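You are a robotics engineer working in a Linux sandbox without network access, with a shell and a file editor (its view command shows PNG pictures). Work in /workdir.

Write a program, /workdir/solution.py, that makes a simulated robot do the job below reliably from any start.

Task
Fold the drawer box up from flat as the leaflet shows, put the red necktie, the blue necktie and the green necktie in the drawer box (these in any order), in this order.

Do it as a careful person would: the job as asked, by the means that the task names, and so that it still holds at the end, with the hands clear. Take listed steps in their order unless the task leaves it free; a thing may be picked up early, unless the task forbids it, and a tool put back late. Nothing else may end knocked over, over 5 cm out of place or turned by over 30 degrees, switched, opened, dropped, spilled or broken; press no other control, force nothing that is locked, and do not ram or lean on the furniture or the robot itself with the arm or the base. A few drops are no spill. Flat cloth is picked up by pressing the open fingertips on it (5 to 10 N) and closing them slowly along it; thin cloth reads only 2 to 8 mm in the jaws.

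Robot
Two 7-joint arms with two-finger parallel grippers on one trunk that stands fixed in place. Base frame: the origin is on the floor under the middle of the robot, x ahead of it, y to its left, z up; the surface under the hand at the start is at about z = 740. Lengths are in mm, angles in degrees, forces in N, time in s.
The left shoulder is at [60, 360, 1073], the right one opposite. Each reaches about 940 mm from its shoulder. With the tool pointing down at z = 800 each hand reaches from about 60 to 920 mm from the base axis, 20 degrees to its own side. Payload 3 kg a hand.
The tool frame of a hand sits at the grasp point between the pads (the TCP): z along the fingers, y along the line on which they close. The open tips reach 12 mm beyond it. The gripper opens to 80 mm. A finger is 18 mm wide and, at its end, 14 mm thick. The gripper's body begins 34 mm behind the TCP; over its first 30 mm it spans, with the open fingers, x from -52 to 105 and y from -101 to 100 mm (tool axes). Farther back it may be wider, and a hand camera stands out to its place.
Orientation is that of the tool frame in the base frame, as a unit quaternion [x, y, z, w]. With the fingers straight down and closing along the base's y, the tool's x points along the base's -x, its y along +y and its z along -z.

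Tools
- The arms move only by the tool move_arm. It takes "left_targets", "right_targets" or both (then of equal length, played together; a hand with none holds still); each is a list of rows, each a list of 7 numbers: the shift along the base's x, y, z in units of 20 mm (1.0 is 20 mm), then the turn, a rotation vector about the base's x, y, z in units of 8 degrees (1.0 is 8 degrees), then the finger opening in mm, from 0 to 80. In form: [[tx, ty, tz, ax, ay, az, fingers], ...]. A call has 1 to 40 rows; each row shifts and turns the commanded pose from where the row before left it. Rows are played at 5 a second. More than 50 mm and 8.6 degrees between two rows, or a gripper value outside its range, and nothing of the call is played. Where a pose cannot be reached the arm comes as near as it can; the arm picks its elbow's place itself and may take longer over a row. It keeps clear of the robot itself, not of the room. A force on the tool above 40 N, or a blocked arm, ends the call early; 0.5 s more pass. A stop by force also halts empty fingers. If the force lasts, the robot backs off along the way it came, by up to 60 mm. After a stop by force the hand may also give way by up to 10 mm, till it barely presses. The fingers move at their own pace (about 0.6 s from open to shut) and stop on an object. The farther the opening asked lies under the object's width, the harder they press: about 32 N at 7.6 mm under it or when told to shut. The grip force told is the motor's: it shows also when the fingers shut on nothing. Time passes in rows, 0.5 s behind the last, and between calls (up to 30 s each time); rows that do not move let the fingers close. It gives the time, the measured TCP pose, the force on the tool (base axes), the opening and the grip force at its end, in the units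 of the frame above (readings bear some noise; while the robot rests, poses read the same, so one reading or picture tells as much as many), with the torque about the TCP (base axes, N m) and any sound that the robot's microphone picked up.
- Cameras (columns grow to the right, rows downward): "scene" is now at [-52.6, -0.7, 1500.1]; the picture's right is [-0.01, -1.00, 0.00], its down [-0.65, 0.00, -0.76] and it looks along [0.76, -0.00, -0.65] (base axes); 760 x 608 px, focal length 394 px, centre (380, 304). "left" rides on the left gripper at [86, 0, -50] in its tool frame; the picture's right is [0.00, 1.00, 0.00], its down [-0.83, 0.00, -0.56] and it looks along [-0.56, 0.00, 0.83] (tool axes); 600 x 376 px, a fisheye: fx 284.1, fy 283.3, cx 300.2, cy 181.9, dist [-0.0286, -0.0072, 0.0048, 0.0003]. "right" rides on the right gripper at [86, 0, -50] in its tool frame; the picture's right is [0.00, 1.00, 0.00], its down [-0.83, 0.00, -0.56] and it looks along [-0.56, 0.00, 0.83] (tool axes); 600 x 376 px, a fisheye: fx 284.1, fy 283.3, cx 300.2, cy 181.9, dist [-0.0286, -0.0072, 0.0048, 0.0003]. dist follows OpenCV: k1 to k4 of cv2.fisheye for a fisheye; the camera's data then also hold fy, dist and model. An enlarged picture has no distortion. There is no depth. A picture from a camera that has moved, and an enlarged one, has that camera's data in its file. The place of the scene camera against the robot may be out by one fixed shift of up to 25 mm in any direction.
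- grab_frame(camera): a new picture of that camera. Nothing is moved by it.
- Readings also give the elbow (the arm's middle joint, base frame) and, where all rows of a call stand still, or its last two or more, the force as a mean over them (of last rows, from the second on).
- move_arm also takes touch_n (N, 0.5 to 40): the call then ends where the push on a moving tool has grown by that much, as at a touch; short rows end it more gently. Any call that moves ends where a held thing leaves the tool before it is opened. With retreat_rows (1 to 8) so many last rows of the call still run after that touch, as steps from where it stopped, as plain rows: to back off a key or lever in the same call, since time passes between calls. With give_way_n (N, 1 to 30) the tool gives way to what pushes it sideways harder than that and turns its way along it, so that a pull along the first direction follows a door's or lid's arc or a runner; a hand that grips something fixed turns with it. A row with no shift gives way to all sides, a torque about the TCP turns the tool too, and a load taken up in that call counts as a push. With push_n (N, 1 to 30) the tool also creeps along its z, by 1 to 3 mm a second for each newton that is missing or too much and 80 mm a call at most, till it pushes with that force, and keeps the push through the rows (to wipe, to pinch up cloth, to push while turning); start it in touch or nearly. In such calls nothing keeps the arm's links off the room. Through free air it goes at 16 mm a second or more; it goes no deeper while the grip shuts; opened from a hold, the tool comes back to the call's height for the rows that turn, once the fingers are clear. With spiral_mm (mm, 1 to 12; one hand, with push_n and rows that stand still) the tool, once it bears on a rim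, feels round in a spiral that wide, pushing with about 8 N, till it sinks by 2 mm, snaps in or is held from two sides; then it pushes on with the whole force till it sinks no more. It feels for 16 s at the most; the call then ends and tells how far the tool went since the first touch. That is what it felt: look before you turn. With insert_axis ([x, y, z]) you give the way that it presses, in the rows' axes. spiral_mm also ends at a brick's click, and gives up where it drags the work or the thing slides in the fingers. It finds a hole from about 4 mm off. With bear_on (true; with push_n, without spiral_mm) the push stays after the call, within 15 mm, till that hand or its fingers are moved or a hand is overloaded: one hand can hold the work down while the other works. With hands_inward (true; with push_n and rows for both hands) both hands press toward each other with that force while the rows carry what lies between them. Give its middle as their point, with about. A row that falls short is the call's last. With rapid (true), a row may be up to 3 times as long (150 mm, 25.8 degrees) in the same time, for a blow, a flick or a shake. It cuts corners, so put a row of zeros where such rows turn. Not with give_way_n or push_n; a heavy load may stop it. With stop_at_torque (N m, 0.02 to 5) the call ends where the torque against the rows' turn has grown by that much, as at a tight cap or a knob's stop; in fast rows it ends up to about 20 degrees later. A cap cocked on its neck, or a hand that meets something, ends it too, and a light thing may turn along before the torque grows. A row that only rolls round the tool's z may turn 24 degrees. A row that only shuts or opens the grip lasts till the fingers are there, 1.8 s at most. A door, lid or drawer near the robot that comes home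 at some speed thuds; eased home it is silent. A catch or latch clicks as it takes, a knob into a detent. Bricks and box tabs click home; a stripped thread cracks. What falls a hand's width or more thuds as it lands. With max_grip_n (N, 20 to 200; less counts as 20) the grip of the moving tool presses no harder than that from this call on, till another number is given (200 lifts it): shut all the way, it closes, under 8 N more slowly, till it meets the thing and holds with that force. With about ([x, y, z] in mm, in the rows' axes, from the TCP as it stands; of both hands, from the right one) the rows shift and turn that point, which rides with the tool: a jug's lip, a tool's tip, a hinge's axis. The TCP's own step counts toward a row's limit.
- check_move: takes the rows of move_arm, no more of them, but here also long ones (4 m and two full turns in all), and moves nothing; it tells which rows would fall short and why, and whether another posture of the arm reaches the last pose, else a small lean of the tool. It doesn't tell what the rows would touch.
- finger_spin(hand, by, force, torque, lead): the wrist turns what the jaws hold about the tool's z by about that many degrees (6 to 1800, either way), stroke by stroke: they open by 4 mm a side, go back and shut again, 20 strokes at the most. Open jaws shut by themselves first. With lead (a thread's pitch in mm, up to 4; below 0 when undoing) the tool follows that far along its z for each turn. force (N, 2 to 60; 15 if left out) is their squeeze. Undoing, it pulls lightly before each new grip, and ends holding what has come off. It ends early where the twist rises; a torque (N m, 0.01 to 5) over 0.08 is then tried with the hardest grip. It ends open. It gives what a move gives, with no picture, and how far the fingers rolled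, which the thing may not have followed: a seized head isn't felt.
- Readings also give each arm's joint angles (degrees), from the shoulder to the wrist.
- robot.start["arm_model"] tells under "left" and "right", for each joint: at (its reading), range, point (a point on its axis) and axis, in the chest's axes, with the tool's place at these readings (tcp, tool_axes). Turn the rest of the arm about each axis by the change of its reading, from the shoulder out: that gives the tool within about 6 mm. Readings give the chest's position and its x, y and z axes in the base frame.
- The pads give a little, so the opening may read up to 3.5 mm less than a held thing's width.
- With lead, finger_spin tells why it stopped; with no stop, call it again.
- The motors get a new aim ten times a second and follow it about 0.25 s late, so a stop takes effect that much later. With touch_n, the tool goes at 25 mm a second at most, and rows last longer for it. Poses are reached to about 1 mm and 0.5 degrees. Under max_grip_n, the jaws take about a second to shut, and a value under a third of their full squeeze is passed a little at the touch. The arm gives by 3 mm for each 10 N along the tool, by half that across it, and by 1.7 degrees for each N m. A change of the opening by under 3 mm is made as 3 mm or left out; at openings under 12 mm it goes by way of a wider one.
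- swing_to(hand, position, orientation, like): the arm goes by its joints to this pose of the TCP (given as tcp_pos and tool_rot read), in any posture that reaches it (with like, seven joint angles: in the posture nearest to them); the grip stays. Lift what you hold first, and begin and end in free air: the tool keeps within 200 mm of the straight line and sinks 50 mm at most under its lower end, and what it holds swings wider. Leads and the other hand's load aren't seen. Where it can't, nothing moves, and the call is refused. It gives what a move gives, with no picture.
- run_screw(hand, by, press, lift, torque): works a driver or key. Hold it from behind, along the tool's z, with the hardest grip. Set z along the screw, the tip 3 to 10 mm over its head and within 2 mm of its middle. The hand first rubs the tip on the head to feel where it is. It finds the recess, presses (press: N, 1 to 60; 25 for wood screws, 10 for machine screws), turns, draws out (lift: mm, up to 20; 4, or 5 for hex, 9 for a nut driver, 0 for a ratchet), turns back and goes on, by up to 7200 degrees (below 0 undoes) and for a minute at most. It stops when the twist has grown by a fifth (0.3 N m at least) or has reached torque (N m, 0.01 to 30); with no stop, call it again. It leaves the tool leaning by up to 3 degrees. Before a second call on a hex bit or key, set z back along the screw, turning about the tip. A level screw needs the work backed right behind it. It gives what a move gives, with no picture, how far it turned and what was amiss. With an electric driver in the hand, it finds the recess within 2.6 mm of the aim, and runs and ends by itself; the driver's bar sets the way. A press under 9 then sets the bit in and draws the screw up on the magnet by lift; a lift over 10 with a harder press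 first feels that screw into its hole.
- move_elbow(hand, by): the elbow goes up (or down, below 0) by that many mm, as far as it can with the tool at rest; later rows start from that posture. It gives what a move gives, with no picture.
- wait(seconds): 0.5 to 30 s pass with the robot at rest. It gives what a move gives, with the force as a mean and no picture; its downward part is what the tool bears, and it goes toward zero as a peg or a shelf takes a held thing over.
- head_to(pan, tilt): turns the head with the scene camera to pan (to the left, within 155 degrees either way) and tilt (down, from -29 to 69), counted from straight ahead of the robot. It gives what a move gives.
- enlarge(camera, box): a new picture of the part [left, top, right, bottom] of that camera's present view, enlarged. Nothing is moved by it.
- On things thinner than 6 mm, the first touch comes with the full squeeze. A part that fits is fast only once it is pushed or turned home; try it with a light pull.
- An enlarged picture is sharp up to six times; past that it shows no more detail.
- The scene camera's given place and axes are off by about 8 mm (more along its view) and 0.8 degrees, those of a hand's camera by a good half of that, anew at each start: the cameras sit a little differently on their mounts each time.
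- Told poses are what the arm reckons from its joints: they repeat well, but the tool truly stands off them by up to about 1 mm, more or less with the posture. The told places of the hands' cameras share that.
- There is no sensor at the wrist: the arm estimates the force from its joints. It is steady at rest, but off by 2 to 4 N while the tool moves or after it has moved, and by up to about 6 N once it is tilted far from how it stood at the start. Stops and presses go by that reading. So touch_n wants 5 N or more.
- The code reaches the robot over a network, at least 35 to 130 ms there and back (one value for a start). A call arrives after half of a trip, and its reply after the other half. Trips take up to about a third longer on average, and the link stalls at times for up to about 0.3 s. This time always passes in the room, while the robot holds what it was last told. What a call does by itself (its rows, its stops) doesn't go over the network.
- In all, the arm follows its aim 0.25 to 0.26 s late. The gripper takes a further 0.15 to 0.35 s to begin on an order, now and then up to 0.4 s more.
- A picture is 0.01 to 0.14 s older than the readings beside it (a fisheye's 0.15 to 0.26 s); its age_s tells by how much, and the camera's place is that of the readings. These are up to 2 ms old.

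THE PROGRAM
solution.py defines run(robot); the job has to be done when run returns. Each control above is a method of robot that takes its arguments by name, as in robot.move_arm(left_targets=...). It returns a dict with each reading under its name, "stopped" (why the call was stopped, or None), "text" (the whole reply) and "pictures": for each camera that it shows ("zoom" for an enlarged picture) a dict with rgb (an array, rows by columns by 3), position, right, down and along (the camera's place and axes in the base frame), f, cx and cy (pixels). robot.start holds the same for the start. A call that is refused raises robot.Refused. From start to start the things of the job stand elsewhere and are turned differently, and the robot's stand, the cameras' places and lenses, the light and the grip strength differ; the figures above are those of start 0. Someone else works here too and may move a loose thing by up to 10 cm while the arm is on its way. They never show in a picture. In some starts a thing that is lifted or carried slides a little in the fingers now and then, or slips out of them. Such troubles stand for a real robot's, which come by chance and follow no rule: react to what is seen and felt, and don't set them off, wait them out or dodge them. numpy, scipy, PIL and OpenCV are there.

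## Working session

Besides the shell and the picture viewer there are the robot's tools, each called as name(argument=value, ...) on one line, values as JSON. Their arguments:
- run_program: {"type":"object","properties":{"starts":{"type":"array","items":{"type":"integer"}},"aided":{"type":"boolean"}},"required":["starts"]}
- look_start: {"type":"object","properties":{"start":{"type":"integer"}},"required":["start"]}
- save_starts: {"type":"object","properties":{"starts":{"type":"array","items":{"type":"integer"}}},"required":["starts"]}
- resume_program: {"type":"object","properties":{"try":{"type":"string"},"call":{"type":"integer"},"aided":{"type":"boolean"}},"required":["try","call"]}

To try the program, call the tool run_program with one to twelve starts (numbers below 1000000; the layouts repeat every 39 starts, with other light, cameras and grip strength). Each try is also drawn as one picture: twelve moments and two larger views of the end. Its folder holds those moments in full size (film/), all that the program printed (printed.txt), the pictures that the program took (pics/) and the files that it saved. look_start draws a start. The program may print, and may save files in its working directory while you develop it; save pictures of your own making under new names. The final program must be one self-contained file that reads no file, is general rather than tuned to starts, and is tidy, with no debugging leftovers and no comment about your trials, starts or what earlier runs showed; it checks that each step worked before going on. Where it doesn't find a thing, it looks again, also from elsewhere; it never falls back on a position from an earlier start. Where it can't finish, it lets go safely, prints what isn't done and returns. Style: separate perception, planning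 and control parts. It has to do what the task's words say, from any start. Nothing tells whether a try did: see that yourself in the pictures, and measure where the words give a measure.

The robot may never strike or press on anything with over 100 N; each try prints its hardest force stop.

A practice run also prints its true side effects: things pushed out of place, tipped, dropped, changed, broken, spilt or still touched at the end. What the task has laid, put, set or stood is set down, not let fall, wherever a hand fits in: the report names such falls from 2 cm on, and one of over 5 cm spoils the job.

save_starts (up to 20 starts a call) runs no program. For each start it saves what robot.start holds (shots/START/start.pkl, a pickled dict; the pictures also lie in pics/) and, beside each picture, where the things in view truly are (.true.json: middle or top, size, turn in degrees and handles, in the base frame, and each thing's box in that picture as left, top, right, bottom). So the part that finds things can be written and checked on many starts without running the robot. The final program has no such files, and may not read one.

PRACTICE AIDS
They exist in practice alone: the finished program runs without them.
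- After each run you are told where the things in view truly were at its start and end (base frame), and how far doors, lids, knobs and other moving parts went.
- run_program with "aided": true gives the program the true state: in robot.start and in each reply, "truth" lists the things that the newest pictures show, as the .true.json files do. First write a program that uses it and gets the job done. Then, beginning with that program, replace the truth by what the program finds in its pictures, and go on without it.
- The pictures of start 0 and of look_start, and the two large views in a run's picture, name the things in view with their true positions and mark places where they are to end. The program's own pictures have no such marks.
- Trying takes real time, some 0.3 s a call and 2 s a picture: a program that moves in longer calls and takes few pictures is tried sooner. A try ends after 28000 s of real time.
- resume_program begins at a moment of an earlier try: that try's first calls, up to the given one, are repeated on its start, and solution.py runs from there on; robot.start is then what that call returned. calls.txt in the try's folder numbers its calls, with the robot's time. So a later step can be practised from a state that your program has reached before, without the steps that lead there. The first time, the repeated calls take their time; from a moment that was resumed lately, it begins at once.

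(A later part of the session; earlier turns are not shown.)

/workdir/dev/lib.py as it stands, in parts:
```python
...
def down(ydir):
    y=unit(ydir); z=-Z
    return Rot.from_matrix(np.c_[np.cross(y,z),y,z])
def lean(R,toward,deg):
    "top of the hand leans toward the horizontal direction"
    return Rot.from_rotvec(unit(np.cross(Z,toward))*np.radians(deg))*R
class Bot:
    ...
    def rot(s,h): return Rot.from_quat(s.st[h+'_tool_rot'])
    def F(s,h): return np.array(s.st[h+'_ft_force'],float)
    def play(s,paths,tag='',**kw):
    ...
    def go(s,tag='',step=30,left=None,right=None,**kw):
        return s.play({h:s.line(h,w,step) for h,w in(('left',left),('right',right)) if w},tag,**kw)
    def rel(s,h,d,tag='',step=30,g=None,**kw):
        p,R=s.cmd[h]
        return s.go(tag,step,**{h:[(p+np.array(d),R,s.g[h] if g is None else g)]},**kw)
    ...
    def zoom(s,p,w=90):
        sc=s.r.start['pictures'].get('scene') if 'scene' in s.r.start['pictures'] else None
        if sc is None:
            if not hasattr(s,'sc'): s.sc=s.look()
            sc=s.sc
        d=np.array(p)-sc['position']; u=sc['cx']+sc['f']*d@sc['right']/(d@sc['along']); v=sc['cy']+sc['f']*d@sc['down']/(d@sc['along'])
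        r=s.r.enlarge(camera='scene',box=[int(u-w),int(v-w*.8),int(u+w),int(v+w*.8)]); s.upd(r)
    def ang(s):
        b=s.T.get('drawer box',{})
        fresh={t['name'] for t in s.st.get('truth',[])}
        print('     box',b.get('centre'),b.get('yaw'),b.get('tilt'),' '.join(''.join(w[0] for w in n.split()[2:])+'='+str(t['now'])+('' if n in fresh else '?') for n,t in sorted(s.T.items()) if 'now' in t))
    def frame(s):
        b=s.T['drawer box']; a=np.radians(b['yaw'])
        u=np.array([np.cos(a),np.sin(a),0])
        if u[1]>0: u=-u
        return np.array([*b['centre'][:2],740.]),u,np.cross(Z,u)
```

resume_program(try="014_start37", call=6, aided=true)

```text
start 37: the program ran to its end; ended at 23 s after 9 calls; force stops 0; side effects: tie box is still touched; picture: runs/015_start37/film.png
truly, at the start (base frame, mm): drawer box middle [597.0, 146.0, 741.0], turned -87.0 degrees; necktie middle [628.0, -219.0, 776.0], turned -173.0 degrees; drawer box inside top [601.0, 146.0, 743.0], turned -87.0 degrees; necktie middle [537.0, -230.0, 776.0], turned -103.0 degrees; necktie middle [446.0, -240.0, 776.0], turned -33.0 degrees; necktie board middle [537.0, -230.0, 744.0], turned 97.0 degrees; drawer box leaflet middle [876.0, 241.0, 873.0], turned -77.0 degrees; drawer box left back ear middle [691.0, 308.0, 741.0], turned to 0.0 degrees (shut 90.0, open 0.0); drawer box back wall middle [700.0, 151.0, 741.0], turned to 0.0 degrees (shut 90.0, open 0.0); drawer box left outer wall middle [589.0, 306.0, 741.0], turned to 0.0 degrees (shut 90.0, open 0.0); drawer box left wall top middle [587.0, 340.0, 741.0], turned to 0.0 degrees (shut 90.0, open 0.0); drawer box right inner wall middle [608.0, -83.0, 741.0], turned to 0.0 degrees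 (shut 90.0, open 0.0); drawer box right front ear middle [503.0, -16.0, 741.0], turned to 0.0 degrees (shut 90.0, open 0.0); drawer box left inner wall middle [586.0, 375.0, 741.0], turned to 0.0 degrees (shut 90.0, open 0.0); drawer box right wall top middle [606.0, -49.0, 741.0], turned to 0.0 degrees (shut 90.0, open 0.0); drawer box left front ear middle [487.0, 298.0, 741.0], turned to 0.0 degrees (shut 90.0, open 0.0)
truly, at the end (base frame, mm): drawer box middle [602.0, 148.0, 741.0], turned -88.0 degrees; necktie middle [628.0, -219.0, 776.0], turned -173.0 degrees; drawer box inside top [606.0, 148.0, 743.0], turned -88.0 degrees; necktie middle [537.0, -230.0, 776.0], turned -103.0 degrees; necktie middle [446.0, -240.0, 776.0], turned -33.0 degrees; drawer box front wall middle [499.0, 144.0, 742.0], turned to 0.7 degrees (shut 90.0, open 0.0); drawer box back wall middle [705.0, 151.0, 742.0], turned to 0.0 degrees (shut 90.0, open 0.0); drawer box right back ear middle [709.0, -6.0, 742.0], turned to 0.0 degrees (shut 90.0, open 0.0); drawer box right outer wall middle [608.0, -12.0, 742.0], turned to 0.0 degrees (shut 90.0, open 0.0); drawer box left front ear middle [495.0, 301.0, 742.0], turned to 0.0 degrees (shut 90.0, open 0.0); drawer box right wall top middle [609.0, -47.0, 742.0], turned to -0.0 degrees (shut 90.0, open 0.0); drawer box right inner wall middle [610.0, -81.0, 742.0], turned to -0.0 degrees (shut 90.0, open 0.0); small folded red t-shirt middle [520.0, 258.0, 611.0], turned -89.0 degrees; drawer box right front ear middle [506.0, -13.0, 742.0], turned to 0.0 degrees (shut 90.0, open 0.0); drawer box left outer wall middle [597.0, 308.0, 742.0], turned to 0.0 degrees (shut 90.0, open 0.0); small folded teal t-shirt middle [524.0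, 251.0, 590.0], turned -91.0 degrees
truly, parts that move: drawer box left back ear turns from 90 (shut) to 0 (open) degrees: 0 at the start, 0 to 0 on the way, 0 at the end; drawer box back wall turns from 90 (shut) to 0 (open) degrees: 0 at the start, 0 to 0 on the way, 0 at the end; drawer box left outer wall turns from 90 (shut) to 0 (open) degrees: 0 at the start, 0 to 0 on the way, 0 at the end; drawer box left wall top turns from 90 (shut) to 0 (open) degrees: 0 at the start, 0 to 0 on the way, 0 at the end; drawer box right inner wall turns from 90 (shut) to 0 (open) degrees: 0 at the start, 0 to 0 on the way, -0 at the end; drawer box right front ear turns from 90 (shut) to 0 (open) degrees: 0 at the start, 0 to 0 on the way, 0 at the end; drawer box left inner wall turns from 90 (shut) to 0 (open) degrees: 0 at the start, 0 to 0 on the way, 0 at the end; drawer box right wall top turns from 90 (shut) to 0 (open) degrees: 0 at the start, 0 to 0 on the way, -0 at the end
[19.1] in l:[453.  188.5 752.4] e[-1.6 -0.3 -0.3] F[-3.2  0.   0.7] g79.9 r:[657.9  75.2 754.9] e[0. 0. 0.] F[-5.4 -4.2 24.5] g79.9 
     box [598.0, 147.0, 741.0] -87.0 0 bw=0.0 fw=0.0 lfe=0.0 low=0.0 rbe=0.0 rfe=0.0 riw=-0.0 row=0.0 rwt=-0.0
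[19.9] in l:[454.2 189.2 752.3] e[-2.4  0.3 -0.4] F[-8.1  0.1  0.8] g79.9 r:[658.3  75.3 755. ] e[0.4 0.1 0.1] F[-4.  -3.5 24.7] g79.9 
     box [599.0, 147.0, 741.0] -88.0 0 bw=0.0 fw=0.0 lfe=0.0 low=0.0 rbe=0.0 rfe=0.0 riw=-0.0 row=0.0 rwt=-0.0
[20.6] in l:[455.4 189.2 752.4] e[-3.2  0.2 -0.3] F[-10.9   2.6   1.3] g79.5 r:[658.8  75.2 754.9] e[0.9 0.  0. ] F[-0.2 -0.3 22.5] g79.9 
     box [600.0, 147.0, 741.0] -88.0 0 bw=0.0 fw=0.0 lfe=0.0 low=0.0 rbe=0.0 rfe=0.0 riw=-0.0 row=0.0 rwt=-0.0
[21.4] up l:[456.2 189.6 754.1] e[-3.4  0.5 -2.6] F[-7.6  2.2 -3. ] g79.5 r:[659.2  75.2 754.9] e[1.3 0.  0. ] F[-2.1 -1.4 25.2] g79.9 
     box [601.0, 147.0, 742.0] -88.0 0 bw=0.0 fw=1.3 lfe=0.0 low=0.0 rbe=0.0 rfe=0.0 riw=-0.0 row=0.0 rwt=-0.0
[22.1] up l:[457.5 190.3 757.6] e[-3.8  1.1 -3.1] F[-11.5   2.9  -2.2] g79.5 r:[659.7  75.1 755.1] e[ 1.8 -0.1  0.2] F[-1.4 -1.  23.5] g79.9 
     box [602.0, 148.0, 742.0] -88.0 0 bw=0.0 fw=4.5 lfe=0.0 low=0.0 rbe=0.0 rfe=0.0 riw=-0.0 row=0.0 rwt=-0.0
[22.9] up l:[463.1 188.3 764.4] e[ 0.6 -0.9 -0.3] F[-1.   1.6 -2.2] g79.9 r:[659.9  75.2 755.1] e[2.  0.  0.2] F[-0.2 -0.3 23.9] g79.9 
     box [602.0, 148.0, 741.0] -88.0 0 bw=0.0 fw=0.7 lfe=0.0 low=0.0 rbe=0.0 rfe=0.0 riw=-0.0 row=0.0 rwt=-0.0
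```

```bash
cd /workdir; cat $(ls -d runs/* | tail -1)/printed.txt | cut -c1-200 | head -22
```

```text
[19.1] in l:[453.  188.5 752.4] e[-1.6 -0.3 -0.3] F[-3.2  0.   0.7] g79.9 r:[657.9  75.2 754.9] e[0. 0. 0.] F[-5.4 -4.2 24.5] g79.9 
     box [598.0, 147.0, 741.0] -87.0 0 bw=0.0 fw=0.0 lfe=0.0 low=0.0 rbe=0.0 rfe=0.0 riw=-0.0 row=0.0 rwt=-0.0
[19.9] in l:[454.2 189.2 752.3] e[-2.4  0.3 -0.4] F[-8.1  0.1  0.8] g79.9 r:[658.3  75.3 755. ] e[0.4 0.1 0.1] F[-4.  -3.5 24.7] g79.9 
     box [599.0, 147.0, 741.0] -88.0 0 bw=0.0 fw=0.0 lfe=0.0 low=0.0 rbe=0.0 rfe=0.0 riw=-0.0 row=0.0 rwt=-0.0
[20.6] in l:[455.4 189.2 752.4] e[-3.2  0.2 -0.3] F[-10.9   2.6   1.3] g79.5 r:[658.8  75.2 754.9] e[0.9 0.  0. ] F[-0.2 -0.3 22.5] g79.9 
     box [600.0, 147.0, 741.0] -88.0 0 bw=0.0 fw=0.0 lfe=0.0 low=0.0 rbe=0.0 rfe=0.0 riw=-0.0 row=0.0 rwt=-0.0
[21.4] up l:[456.2 189.6 754.1] e[-3.4  0.5 -2.6] F[-7.6  2.2 -3. ] g79.5 r:[659.2  75.2 754.9] e[1.3 0.  0. ] F[-2.1 -1.4 25.2] g79.9 
     box [601.0, 147.0, 742.0] -88.0 0 bw=0.0 fw=1.3 lfe=0.0 low=0.0 rbe=0.0 rfe=0.0 riw=-0.0 row=0.0 rwt=-0.0
[22.1] up l:[457.5 190.3 757.6] e[-3.8  1.1 -3.1] F[-11.5   2.9  -2.2] g79.5 r:[659.7  75.1 755.1] e[ 1.8 -0.1  0.2] F[-1.4 -1.  23.5] g79.9 
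     box [602.0, 148.0, 742.0] -88.0 0 bw=0.0 fw=4.5 lfe=0.0 low=0.0 rbe=0.0 rfe=0.0 riw=-0.0 row=0.0 rwt=-0.0
[22.9] up l:[463.1 188.3 764.4] e[ 0.6 -0.9 -0.3] F[-1.   1.6 -2.2] g79.9 r:[659.9  75.2 755.1] e[2.  0.  0.2] F[-0.2 -0.3 23.9] g79.9 
     box [602.0, 148.0, 741.0] -88.0 0 bw=0.0 fw=0.7 lfe=0.0 low=0.0 rbe=0.0 rfe=0.0 riw=-0.0 row=0.0 rwt=-0.0
```

```bash
cd /workdir; cat > dev/e3.py <<'E'
def run(robot):
    B=Bot(robot); c,u,v=B.frame()
    R0=down(v)
    def pose(phi,g,vA,z=3.0):
        "inner finger's outer corner at v=vA; phi: lean inward"
        R=lean(R0,v,phi)
        A=c+v*vA+Z*z
        if phi<0: A=A+Z*14*np.sin(np.radians(-phi))
        return A-R.apply([0,g/2+14,12]),R,g
    vA=-137+94
    p,R,g=pose(-1.8,80,vA)
    B.go('above',left=[(p+Z*100,R,g),(p+Z*4,R,g)])
    B.play({'left':[(p+Z*4,R,g)]*8},'press',push_n=20); print(p)
    B.play({'left':[B.cmd['left']+(73,)]*5},'squeeze',push_n=20); B.ang(); print(B.st['left_finger_force'])
    vA-=3.5
    off=B.cmd['left'][0]-pose(-1.8,73,vA)[0]; print(off)
    prev=-1.8
    for phi,g in ((3,70),(9,67),(15,64),(21,61),(27,58),(33,55),(39,52)):
        P=[]
        for f in np.linspace(prev,phi,4)[1:]:
            p,R,_=pose(f,g,vA); P.append((p+off,R,g))
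        B.play({'left':P},f'roll{phi}',push_n=20); B.ang(); print(B.st['left_finger_force'],B.st['left_ft_torque'])
        off=B.cmd['left'][0]-p
        prev=phi
        if phi>5 and B.T['drawer box front wall']['now']<2: break
    B.zoom(c-v*100,60)
    B.play({'left':[B.cmd['left']+(80,)]*5},'open'); B.ang()
    B.rel('left',Z*50); B.ang()
E
cat dev/lib.py dev/e3.py > solution.py
```

```text
(no output)
```

run_program(starts=[37], aided=true)

```text
start 37: the program ran to its end; ended at 12 s after 8 calls; force stops 2, the hardest at 46 N; side effects: none; picture: runs/016_start37/film.png
truly, at the start (base frame, mm): drawer box middle [597.0, 146.0, 741.0], turned -87.0 degrees; necktie middle [628.0, -219.0, 776.0], turned -173.0 degrees; drawer box inside top [601.0, 146.0, 743.0], turned -87.0 degrees; necktie middle [537.0, -230.0, 776.0], turned -103.0 degrees; necktie middle [446.0, -240.0, 776.0], turned -33.0 degrees; necktie board middle [537.0, -230.0, 744.0], turned 97.0 degrees; drawer box leaflet middle [876.0, 241.0, 873.0], turned -77.0 degrees; drawer box left back ear middle [691.0, 308.0, 741.0], turned to 0.0 degrees (shut 90.0, open 0.0); drawer box back wall middle [700.0, 151.0, 741.0], turned to 0.0 degrees (shut 90.0, open 0.0); drawer box left outer wall middle [589.0, 306.0, 741.0], turned to 0.0 degrees (shut 90.0, open 0.0); drawer box left wall top middle [587.0, 340.0, 741.0], turned to 0.0 degrees (shut 90.0, open 0.0); drawer box right inner wall middle [608.0, -83.0, 741.0], turned to 0.0 degrees (shut 90.0, open 0.0); drawer box right front ear middle [503.0, -16.0, 741.0], turned to 0.0 degrees (shut 90.0, open 0.0); drawer box left inner wall middle [586.0, 375.0, 741.0], turned to 0.0 degrees (shut 90.0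, open 0.0); drawer box right wall top middle [606.0, -49.0, 741.0], turned to 0.0 degrees (shut 90.0, open 0.0); drawer box left front ear middle [487.0, 298.0, 741.0], turned to 0.0 degrees (shut 90.0, open 0.0)
truly, at the end (base frame, mm): drawer box middle [610.0, 145.0, 741.0], turned -87.0 degrees; necktie middle [628.0, -219.0, 776.0], turned -173.0 degrees; drawer box inside top [614.0, 145.0, 743.0], turned -87.0 degrees; necktie middle [537.0, -230.0, 776.0], turned -103.0 degrees; necktie middle [446.0, -240.0, 776.0], turned -33.0 degrees; drawer box front wall middle [507.0, 140.0, 742.0], turned to 0.6 degrees (shut 90.0, open 0.0); drawer box left front ear middle [499.0, 297.0, 742.0], turned to 0.0 degrees (shut 90.0, open 0.0); drawer box right front ear middle [517.0, -17.0, 742.0], turned to 0.0 degrees (shut 90.0, open 0.0); drawer box left outer wall middle [601.0, 305.0, 742.0], turned to 0.0 degrees (shut 90.0, open 0.0); drawer box right outer wall middle [619.0, -15.0, 742.0], turned to 0.0 degrees (shut 90.0, open 0.0); drawer box back wall middle [713.0, 151.0, 742.0], turned to 0.0 degrees (shut 90.0, open 0.0); small folded red t-shirt middle [520.0, 258.0, 611.0], turned -89.0 degrees; drawer box left wall top middle [599.0, 340.0, 742.0], turned to -0.0 degrees (shut 90.0, open 0.0); drawer box right wall top middle [620.0, -49.0, 742.0], turned to -0.0 degrees (shut 90.0, open 0.0); small folded teal t-shirt middle [524.0, 251.0, 590.0], turned -91.0 degrees; drawer box left inner wall middle [597.0, 374.0, 742.0], turned to 0.0 degrees (shut 90.0, open 0.0)
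truly, parts that move: drawer box left back ear turns from 90 (shut) to 0 (open) degrees: 0 at the start, 0 to 0 on the way, 0 at the end; drawer box back wall turns from 90 (shut) to 0 (open) degrees: 0 at the start, 0 to 0 on the way, 0 at the end; drawer box left outer wall turns from 90 (shut) to 0 (open) degrees: 0 at the start, 0 to 0 on the way, 0 at the end; drawer box left wall top turns from 90 (shut) to 0 (open) degrees: 0 at the start, 0 to 0 on the way, -0 at the end; drawer box right inner wall turns from 90 (shut) to 0 (open) degrees: 0 at the start, 0 to 0 on the way, 0 at the end; drawer box right front ear turns from 90 (shut) to 0 (open) degrees: 0 at the start, 0 to 0 on the way, 0 at the end; drawer box left inner wall turns from 90 (shut) to 0 (open) degrees: 0 at the start, 0 to 0 on the way, 0 at the end; drawer box right wall top turns from 90 (shut) to 0 (open) degrees: 0 at the start, 0 to 0 on the way, -0 at the end
[3.5] above l:[498.7 141.1 758.6] e[-1.1  0.2  0.9] F[-0.5 -0.2 -0.1] g79.9 r:[ 448.9 -262.5  999.3] e[-0.2  0.   0.1] F[-2.  -1.3 -0.1] g79.9 
[5.7] press l:[498.9 141.4 754. ] e[-0.9  0.5 -3.7] F[-7.   3.6 20. ] g79.9 r:[ 448.6 -262.5  999.5] e[-0.5  0.   0.3] F[-1.6 -2.8 -0.1] g79.9 
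[499.8 140.9 753.7]
[6.7] squeeze l:[500.2 141.6 754. ] e[ 0.3  0.7 -0. ] F[-1.   0.1 -0.3] g72.9 r:[ 449.1 -262.5  999.2] e[0. 0. 0.] F[-1.2 -1.3 -0.3] g79.9 stopped in row 1 (left hand): the force on the tool passed its limit at 40 N (the readings
     box [598.0, 146.0, 741.0] -87.0 0 bw=0.0 fw=0.2 lbe=0.0? lfe=0.0 liw=0.0 low=0.0 lwt=0.0 rfe=0.0 riw=0.0? row=0.0 rwt=-0.0
0.1
[0.1 0.  0.1]
[7.9] roll3 l:[503.5 140.7 755.9] e[ 1.1 -0.3 -1.8] F[-8.1  2.9 16. ] g71.8 r:[ 448.7 -262.6  999.4] e[-0.4 -0.1  0.2] F[-0.5 -2.2 -1.5] g79.9 
     >> stops so far: 1, the hardest at 40 N
     box [602.0, 145.0, 741.0] -87.0 0 bw=0.0 fw=3.1 lbe=0.0? lfe=0.0 liw=0.0 low=0.0 lwt=0.0 rfe=0.0 riw=0.0? row=0.0 rwt=-0.0
4.2 [0.09, -1.03, 0.05]
[9.0] roll9 l:[506.5 140.3 758. ] e[ 0.9 -0.9 -2.7] F[-0.6  1.   0.3] g66.6 r:[ 449.  -262.4  999.2] e[-0.1  0.1  0. ] F[-1.5 -2.  -0.8] g79.9 stopped in row 3 (left hand): the force on the tool passed its limit at 46 N (the readings
     box [606.0, 145.0, 741.0] -87.0 0 bw=0.0 fw=0.6 lbe=0.0? lfe=0.0 liw=0.0 low=0.0 lwt=-0.0 rfe=0.0 riw=0.0? row=0.0 rwt=-0.0
0.5 [0.04, -0.32, -0.02]
[11.0] open l:[506.8 139.9 758.1] e[ 1.6 -1.3 -0.1] F[-1.8  2.2  2. ] g79.5 r:[ 449.  -262.5  999.3] e[-0.1  0.   0.1] F[ 1.  -3.5 -1.5] g79.9 
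     >> stops so far: 2, the hardest at 46 N
     box [610.0, 145.0, 741.0] -87.0 0 bw=0.0 fw=0.6 lbe=0.0? lfe=0.0 liw=0.0 low=0.0 lwt=-0.0 rfe=0.0 riw=0.0? row=0.0 rwt=-0.0
[11.9]  l:[506.2 140.2 806.7] e[ 1.  -1.  -1.5] F[-1.8 -0.4 -1.5] g79.9 r:[ 449.3 -262.5  999.2] e[0.2 0.  0. ] F[ 0.2 -2.8 -1.1] g79.9 
     >> stops so far: 2, the hardest at 46 N
     box [610.0, 145.0, 741.0] -87.0 0 bw=0.0 fw=0.6 lbe=0.0? lfe=0.0 liw=0.0 low=0.0 lwt=-0.0 rfe=0.0 riw=0.0? row=0.0 rwt=-0.0
```

```bash
cd /workdir; cat > dev/e1.py <<'E'
def run(robot):
    B=Bot(robot); c,u,v=B.frame()
    RR=down(-v)
    RL=lean(down(v),-v,2.3)
    ph=c+u*55+v*25+Z*3
    def tcp(q,R): return q-R.apply([0,-40,12])
    e=c-u*50-v*135
    B.go('above',left=[(tcp(e-v*4+Z*100,RL),RL,80)],right=[(ph+Z*100-RR.apply([0,0,12]),RR,60)])
    B.go('near',left=[(tcp(e-v*4+Z*8,RL),RL,80)],right=[(ph+Z*4-RR.apply([0,0,12]),RR,60)])
    B.play({'right':[B.cmd['right']+(60,)]*8},'bear',push_n=25,bear_on=True)
    B.rel('left',[0,0,-20],'touch',step=1,touch_n=6)
    print(np.degrees((B.rot('left')*RL.inv()).as_rotvec()))
    B.rel('left',v*6-Z*0.3,'in'); B.ang()
    B.rel('left',v*2.5,'in'); B.ang()
    a=0
    for i in range(14):
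        t=np.radians(a+2)
        f=-B.F('left')@v
        B.rel('left',(v*np.sin(t)+Z*np.cos(t))*(2.5 if a<10 else 5)+v*np.clip((7-f)*0.2,-1,1.),'up'); B.ang()
        n=B.T['drawer box front wall']['now']
        if n<a-1: break
        a=n
    B.zoom(c-v*135,60)
E
cat dev/lib.py dev/e1.py > solution.py
```

```text
(no output)
```

run_program(starts=[37], aided=true)

```text
start 37: the program ran to its end; ended at 15 s after 11 calls; force stops 0; side effects: tie box is still touched; picture: runs/017_start37/film.png
truly, at the start (base frame, mm): drawer box middle [597.0, 146.0, 741.0], turned -87.0 degrees; necktie middle [628.0, -219.0, 776.0], turned -173.0 degrees; drawer box inside top [601.0, 146.0, 743.0], turned -87.0 degrees; necktie middle [537.0, -230.0, 776.0], turned -103.0 degrees; necktie middle [446.0, -240.0, 776.0], turned -33.0 degrees; necktie board middle [537.0, -230.0, 744.0], turned 97.0 degrees; drawer box leaflet middle [876.0, 241.0, 873.0], turned -77.0 degrees; drawer box left back ear middle [691.0, 308.0, 741.0], turned to 0.0 degrees (shut 90.0, open 0.0); drawer box back wall middle [700.0, 151.0, 741.0], turned to 0.0 degrees (shut 90.0, open 0.0); drawer box left outer wall middle [589.0, 306.0, 741.0], turned to 0.0 degrees (shut 90.0, open 0.0); drawer box left wall top middle [587.0, 340.0, 741.0], turned to 0.0 degrees (shut 90.0, open 0.0); drawer box right inner wall middle [608.0, -83.0, 741.0], turned to 0.0 degrees (shut 90.0, open 0.0); drawer box right front ear middle [503.0, -16.0, 741.0], turned to 0.0 degrees (shut 90.0, open 0.0); drawer box left inner wall middle [586.0, 375.0, 741.0], turned to 0.0 degrees (shut 90.0, open 0.0); drawer box right wall top middle [606.0, -49.0, 741.0], turned to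 0.0 degrees (shut 90.0, open 0.0); drawer box left front ear middle [487.0, 298.0, 741.0], turned to 0.0 degrees (shut 90.0, open 0.0)
truly, at the end (base frame, mm): drawer box middle [600.0, 147.0, 741.0], turned -88.0 degrees; necktie middle [628.0, -219.0, 776.0], turned -173.0 degrees; drawer box inside top [604.0, 147.0, 743.0], turned -88.0 degrees; necktie middle [537.0, -230.0, 776.0], turned -103.0 degrees; necktie middle [446.0, -240.0, 776.0], turned -33.0 degrees; drawer box front wall middle [497.0, 143.0, 742.0], turned to 0.8 degrees (shut 90.0, open 0.0); drawer box back wall middle [703.0, 152.0, 742.0], turned to 0.0 degrees (shut 90.0, open 0.0); drawer box right outer wall middle [607.0, -13.0, 742.0], turned to 0.0 degrees (shut 90.0, open 0.0); drawer box left front ear middle [491.0, 300.0, 742.0], turned to 0.0 degrees (shut 90.0, open 0.0); drawer box right back ear middle [708.0, -5.0, 742.0], turned to 0.0 degrees (shut 90.0, open 0.0); drawer box right wall top middle [608.0, -47.0, 742.0], turned to -0.0 degrees (shut 90.0, open 0.0); drawer box left outer wall middle [593.0, 307.0, 742.0], turned to 0.0 degrees (shut 90.0, open 0.0); drawer box right front ear middle [505.0, -14.0, 742.0], turned to 0.0 degrees (shut 90.0, open 0.0); small folded red t-shirt middle [520.0, 258.0, 611.0], turned -89.0 degrees; drawer box left wall top middle [591.0, 342.0, 742.0], turned to -0.0 degrees (shut 90.0, open 0.0); drawer box right inner wall middle [610.0, -82.0, 742.0], turned to -0.0 degrees (shut 90.0, open 0.0)
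truly, parts that move: drawer box left back ear turns from 90 (shut) to 0 (open) degrees: 0 at the start, 0 to 0 on the way, 0 at the end; drawer box back wall turns from 90 (shut) to 0 (open) degrees: 0 at the start, 0 to 0 on the way, 0 at the end; drawer box left outer wall turns from 90 (shut) to 0 (open) degrees: 0 at the start, 0 to 0 on the way, 0 at the end; drawer box left wall top turns from 90 (shut) to 0 (open) degrees: 0 at the start, 0 to 0 on the way, -0 at the end; drawer box right inner wall turns from 90 (shut) to 0 (open) degrees: 0 at the start, 0 to 0 on the way, -0 at the end; drawer box right front ear turns from 90 (shut) to 0 (open) degrees: 0 at the start, 0 to 0 on the way, 0 at the end; drawer box left inner wall turns from 90 (shut) to 0 (open) degrees: 0 at the start, 0 to 0 on the way, 0 at the end; drawer box right wall top turns from 90 (shut) to 0 (open) degrees: 0 at the start, 0 to 0 on the way, -0 at the end
[3.5] above l:[494.  190.5 854. ] e[-1.  -0.2  0.4] F[-1.5 -0.7 -1.7] g79.9 r:[625.2  93.1 855.1] e[0.4 0.7 0.1] F[-1.8 -1.  -0.7] g59.9 
[4.9] near l:[494.5 191.4 761.4] e[-0.5  0.7 -0.2] F[-3.3  0.1  0. ] g79.9 r:[624.5  93.1 759.1] e[-0.3  0.7  0.1] F[-2.2 -3.3 -0.4] g59.9 
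[7.0] bear l:[494.5 191.1 762.5] e[-0.5  0.4  0.9] F[-3.3 -0.5 -1.1] g79.9 r:[625.9  93.7 755. ] e[ 1.1  1.3 -4. ] F[-9.  -8.2 25.3] g59.9 
[9.9] touch l:[494.5 190.  754.4] e[-0.5 -0.7 12.8] F[0.6 0.9 0.1] g79.9 r:[626.   93.7 755. ] e[1.2 1.3 0. ] F[-8.7 -7.8 25.1] g59.9 stopped in row 12 (left hand): the force on the tool changed by as much as was asked; the 
[-0.2  0.  -0.1]
[10.7] in l:[500.8 191.1 754.3] e[-0.2  0.1  0.2] F[-3.1  0.8  2.8] g79.9 r:[626.   93.8 755. ] e[1.2 1.4 0. ] F[-8.4 -8.  25. ] g59.9 
     box [598.0, 147.0, 741.0] -87.0 0 bw=0.0 fw=-0.0 lbe=0.0? lfe=0.0 liw=0.0? low=0.0 lwt=-0.0 rbe=0.0 rfe=0.0 riw=-0.0? row=0.0 rwt=-0.0
[11.4] in l:[501.7 191.3 754.1] e[-1.8  0.1  0. ] F[-5.   2.3  2.6] g79.9 r:[626.4  94.3 755.2] e[1.6 1.9 0.2] F[-9.3 -7.6 26.6] g59.9 
     box [598.0, 147.0, 741.0] -87.0 0 bw=0.0 fw=0.0 lbe=0.0? lfe=0.0 liw=0.0? low=0.0 lwt=-0.0 rbe=0.0 rfe=0.0 riw=-0.0? row=0.0 rwt=-0.0
[12.2] up l:[501.7 191.3 755.6] e[-2.3  0.1 -1. ] F[-4.3  0.9 -1.8] g79.9 r:[626.4  94.3 755.1] e[1.6 1.9 0.1] F[-8.2 -7.1 24.9] g59.9 
     box [599.0, 147.0, 741.0] -87.0 0 bw=0.0 fw=1.2 lbe=0.0? lfe=0.0 liw=0.0? low=0.0 lwt=-0.0 rbe=0.0 rfe=0.0 riw=-0.0? row=0.0 rwt=-0.0
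[12.9] up l:[502.5 191.6 757.8] e[-2.2  0.4 -1.3] F[-6.   1.1 -3.8] g79.9 r:[626.8  94.5 755.1] e[2.  2.1 0.1] F[-7.6 -5.3 24.8] g59.9 
     box [599.0, 147.0, 741.0] -87.0 0 bw=0.0 fw=3.0 lbe=0.0? lfe=0.0 liw=0.0? low=0.0 lwt=-0.0 rbe=0.0 rfe=0.0 riw=-0.0 row=0.0 rwt=-0.0
[13.7] up l:[503.  191.4 759.9] e[-2.1  0.1 -1.7] F[-5.3  1.6 -4.2] g79.9 r:[627.5  94.2 755. ] e[2.7 1.8 0. ] F[-5.9 -4.1 25.7] g59.9 
     box [600.0, 147.0, 741.0] -88.0 0 bw=0.0 fw=4.3 lbe=0.0? lfe=0.0 liw=0.0? low=0.0 lwt=-0.0 rbe=0.0 rfe=0.0 riw=-0.0 row=0.0 rwt=-0.0
[14.4] up l:[505.8 190.6 764. ] e[ 0.  -0.7 -0.1] F[-1.5  1.2 -3.1] g79.9 r:[627.5  94.2 755. ] e[2.7 1.8 0. ] F[-5.5 -4.  25.3] g59.9 
     box [600.0, 147.0, 741.0] -88.0 0 bw=0.0 fw=0.8 lbe=0.0? lfe=0.0 liw=0.0? low=0.0 lwt=-0.0 rbe=0.0 rfe=0.0 riw=-0.0 row=0.0 rwt=-0.0
```

```bash
cd /workdir && ls && ls dev runs view && cat dev/lib.py && cat dev/e1.py
```

```text
dev
pics
runs
shots
solution.py
start0
view
dev:
e1.py
e2.py
e3.py
lib.py
mont.py
sheet.py

runs:
003_start0
004_start0
005_start37
006_start37
007_start37
008_start37
009_start37
010_start37
011_start37
012_start37
013_start37
014_start37
015_start37
016_start37
017_start37

view:
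a.png
b.png
s_a.png
s_b.png
s_c.png
import numpy as np, cv2
from scipy.spatial.transform import Rotation as Rot
np.set_printoptions(precision=1,suppress=True,linewidth=200)
Z=np.array([0,0,1.])
def unit(v): v=np.array(v,float); return v/np.linalg.norm(v)
def down(ydir):
    y=unit(ydir); z=-Z
    return Rot.from_matrix(np.c_[np.cross(y,z),y,z])
def lean(R,toward,deg):
    "top of the hand leans toward the horizontal direction"
    return Rot.from_rotvec(unit(np.cross(Z,toward))*np.radians(deg))*R
class Bot:
    def __init__(s,robot):
        s.r=robot; s.st=robot.start; s.g={h:s.st[h+'_finger_gap'] for h in('left','right')}
        s.cmd={}; s.sync('left'); s.sync('right'); s.T={}; s.upd(s.st); s.n=0
    def upd(s,r):
        for t in r.get('truth',[]) or []:
            s.T[t['name']]=t
    def sync(s,h): s.cmd[h]=(np.array(s.st[h+'_tcp_pos'],float),Rot.from_quat(s.st[h+'_tool_rot']))
    def pos(s,h): return np.array(s.st[h+'_tcp_pos'],float)
    def rot(s,h): return Rot.from_quat(s.st[h+'_tool_rot'])
    def F(s,h): return np.array(s.st[h+'_ft_force'],float)
    def play(s,paths,tag='',**kw):
        "paths: hand -> list of (p,R,g), one per row"
        n=max(len(p) for p in paths.values()); before=dict(s.cmd)
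        rows={}
        for h,P in paths.items():
            P=P+[P[-1]]*(n-len(P)); p0,R0=s.cmd[h]; rows[h]=[]
            for p,R,g in P:
                rows[h].append([float(x) for x in np.r_[(p-p0)/20,np.degrees((R*R0.inv()).as_rotvec())/8,g]]); p0,R0=p,R
            s.cmd[h]=(p0,R0); s.g[h]=g
        for i in range(0,n,40):
            s.st=s.r.move_arm(**{h+'_targets':v[i:i+40] for h,v in rows.items()},**kw); s.upd(s.st)
            if s.st['stopped']: break
        msg=' '.join(f"{h[0]}:{s.pos(h)} e{s.pos(h)-s.cmd[h][0]} F{s.F(h)} g{s.st[h+'_finger_gap']}" for h in ('left','right'))
        print(f"[{s.st['time_s']:.1f}] {tag} {msg}", (s.st['stopped'] or '')[:90], *[f'{k}={s.st[k]}' for k in s.st if 'sound' in k or 'short' in k or 'hear' in k])
        tail=s.st['text'].split('head pan, tilt')[1].split('\n')[1:]
        if tail and not s.st['stopped']: print('     >>',' | '.join(tail)[:300])
        if s.st['stopped'] or 'push_n' in kw or 'touch_n' in kw:
            for h in paths:
                m=s.pos(h)
                if s.st['stopped'] and 'push_n' not in kw:
                    pts=[before[h]]+[q[:2] for q in paths[h]]; best=None
                    for (a,Ra),(b,Rb) in zip(pts,pts[1:]):
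                        t=np.clip((m-a)@(b-a)/max((b-a)@(b-a),1e-9),0,1); q=a+t*(b-a); d=np.linalg.norm(q-m)
                        if best is None or d<best[0]: best=(d,q,Rot.from_rotvec((Rb*Ra.inv()).as_rotvec()*t)*Ra)
                    s.cmd[h]=best[1:]
                elif 'push_n' in kw:
                    p,R=s.cmd[h]; z=np.array(kw.get('insert_axis',R.apply([0,0,1]))); s.cmd[h]=(p+z*((m-p)@z),R)
        return s.st
    def line(s,h,way,step=30,dstep=8,start=None):
        p0,R0=start or s.cmd[h]; out=[]
        for w in way:
            p,R,g=w[:3]; st=w[3] if len(w)>3 else step
            p=np.array(p,float); rv=(R*R0.inv()).as_rotvec()
            n=int(max(1,np.ceil(np.linalg.norm(p-p0)/st),np.ceil(np.degrees(np.linalg.norm(rv))/dstep)))
            out+=[(p0+(p-p0)*k/n,Rot.from_rotvec(rv*k/n)*R0,g) for k in range(1,n+1)]
            p0,R0=p,R
        return out
    def go(s,tag='',step=30,left=None,right=None,**kw):
        return s.play({h:s.line(h,w,step) for h,w in(('left',left),('right',right)) if w},tag,**kw)
    def rel(s,h,d,tag='',step=30,g=None,**kw):
        p,R=s.cmd[h]
        return s.go(tag,step,**{h:[(p+np.array(d),R,s.g[h] if g is None else g)]},**kw)
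    def look(s,cam='scene'):
        r=s.r.grab_frame(camera=cam); s.upd(r); return r['pictures'][cam]
    def zoom(s,p,w=90):
        sc=s.r.start['pictures'].get('scene') if 'scene' in s.r.start['pictures'] else None
        if sc is None:
            if not hasattr(s,'sc'): s.sc=s.look()
            sc=s.sc
        d=np.array(p)-sc['position']; u=sc['cx']+sc['f']*d@sc['right']/(d@sc['along']); v=sc['cy']+sc['f']*d@sc['down']/(d@sc['along'])
        r=s.r.enlarge(camera='scene',box=[int(u-w),int(v-w*.8),int(u+w),int(v+w*.8)]); s.upd(r)
    def ang(s):
        b=s.T.get('drawer box',{})
        fresh={t['name'] for t in s.st.get('truth',[])}
        print('     box',b.get('centre'),b.get('yaw'),b.get('tilt'),' '.join(''.join(w[0] for w in n.split()[2:])+'='+str(t['now'])+('' if n in fresh else '?') for n,t in sorted(s.T.items()) if 'now' in t))
    def frame(s):
        b=s.T['drawer box']; a=np.radians(b['yaw'])
        u=np.array([np.cos(a),np.sin(a),0])
        if u[1]>0: u=-u
        return np.array([*b['centre'][:2],740.]),u,np.cross(Z,u)
def run(robot):
    B=Bot(robot); c,u,v=B.frame()
    RR=down(-v)
    RL=lean(down(v),-v,2.3)
    ph=c+u*55+v*25+Z*3
    def tcp(q,R): return q-R.apply([0,-40,12])
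    e=c-u*50-v*135
    B.go('above',left=[(tcp(e-v*4+Z*100,RL),RL,80)],right=[(ph+Z*100-RR.apply([0,0,12]),RR,60)])
    B.go('near',left=[(tcp(e-v*4+Z*8,RL),RL,80)],right=[(ph+Z*4-RR.apply([0,0,12]),RR,60)])
    B.play({'right':[B.cmd['right']+(60,)]*8},'bear',push_n=25,bear_on=True)
    B.rel('left',[0,0,-20],'touch',step=1,touch_n=6)
    print(np.degrees((B.rot('left')*RL.inv()).as_rotvec()))
    B.rel('left',v*6-Z*0.3,'in'); B.ang()
    B.rel('left',v*2.5,'in'); B.ang()
    a=0
    for i in range(14):
        t=np.radians(a+2)
        f=-B.F('left')@v
        B.rel('left',(v*np.sin(t)+Z*np.cos(t))*(2.5 if a<10 else 5)+v*np.clip((7-f)*0.2,-1,1.),'up'); B.ang()
        n=B.T['drawer box front wall']['now']
        if n<a-1: break
        a=n
    B.zoom(c-v*135,60)
```

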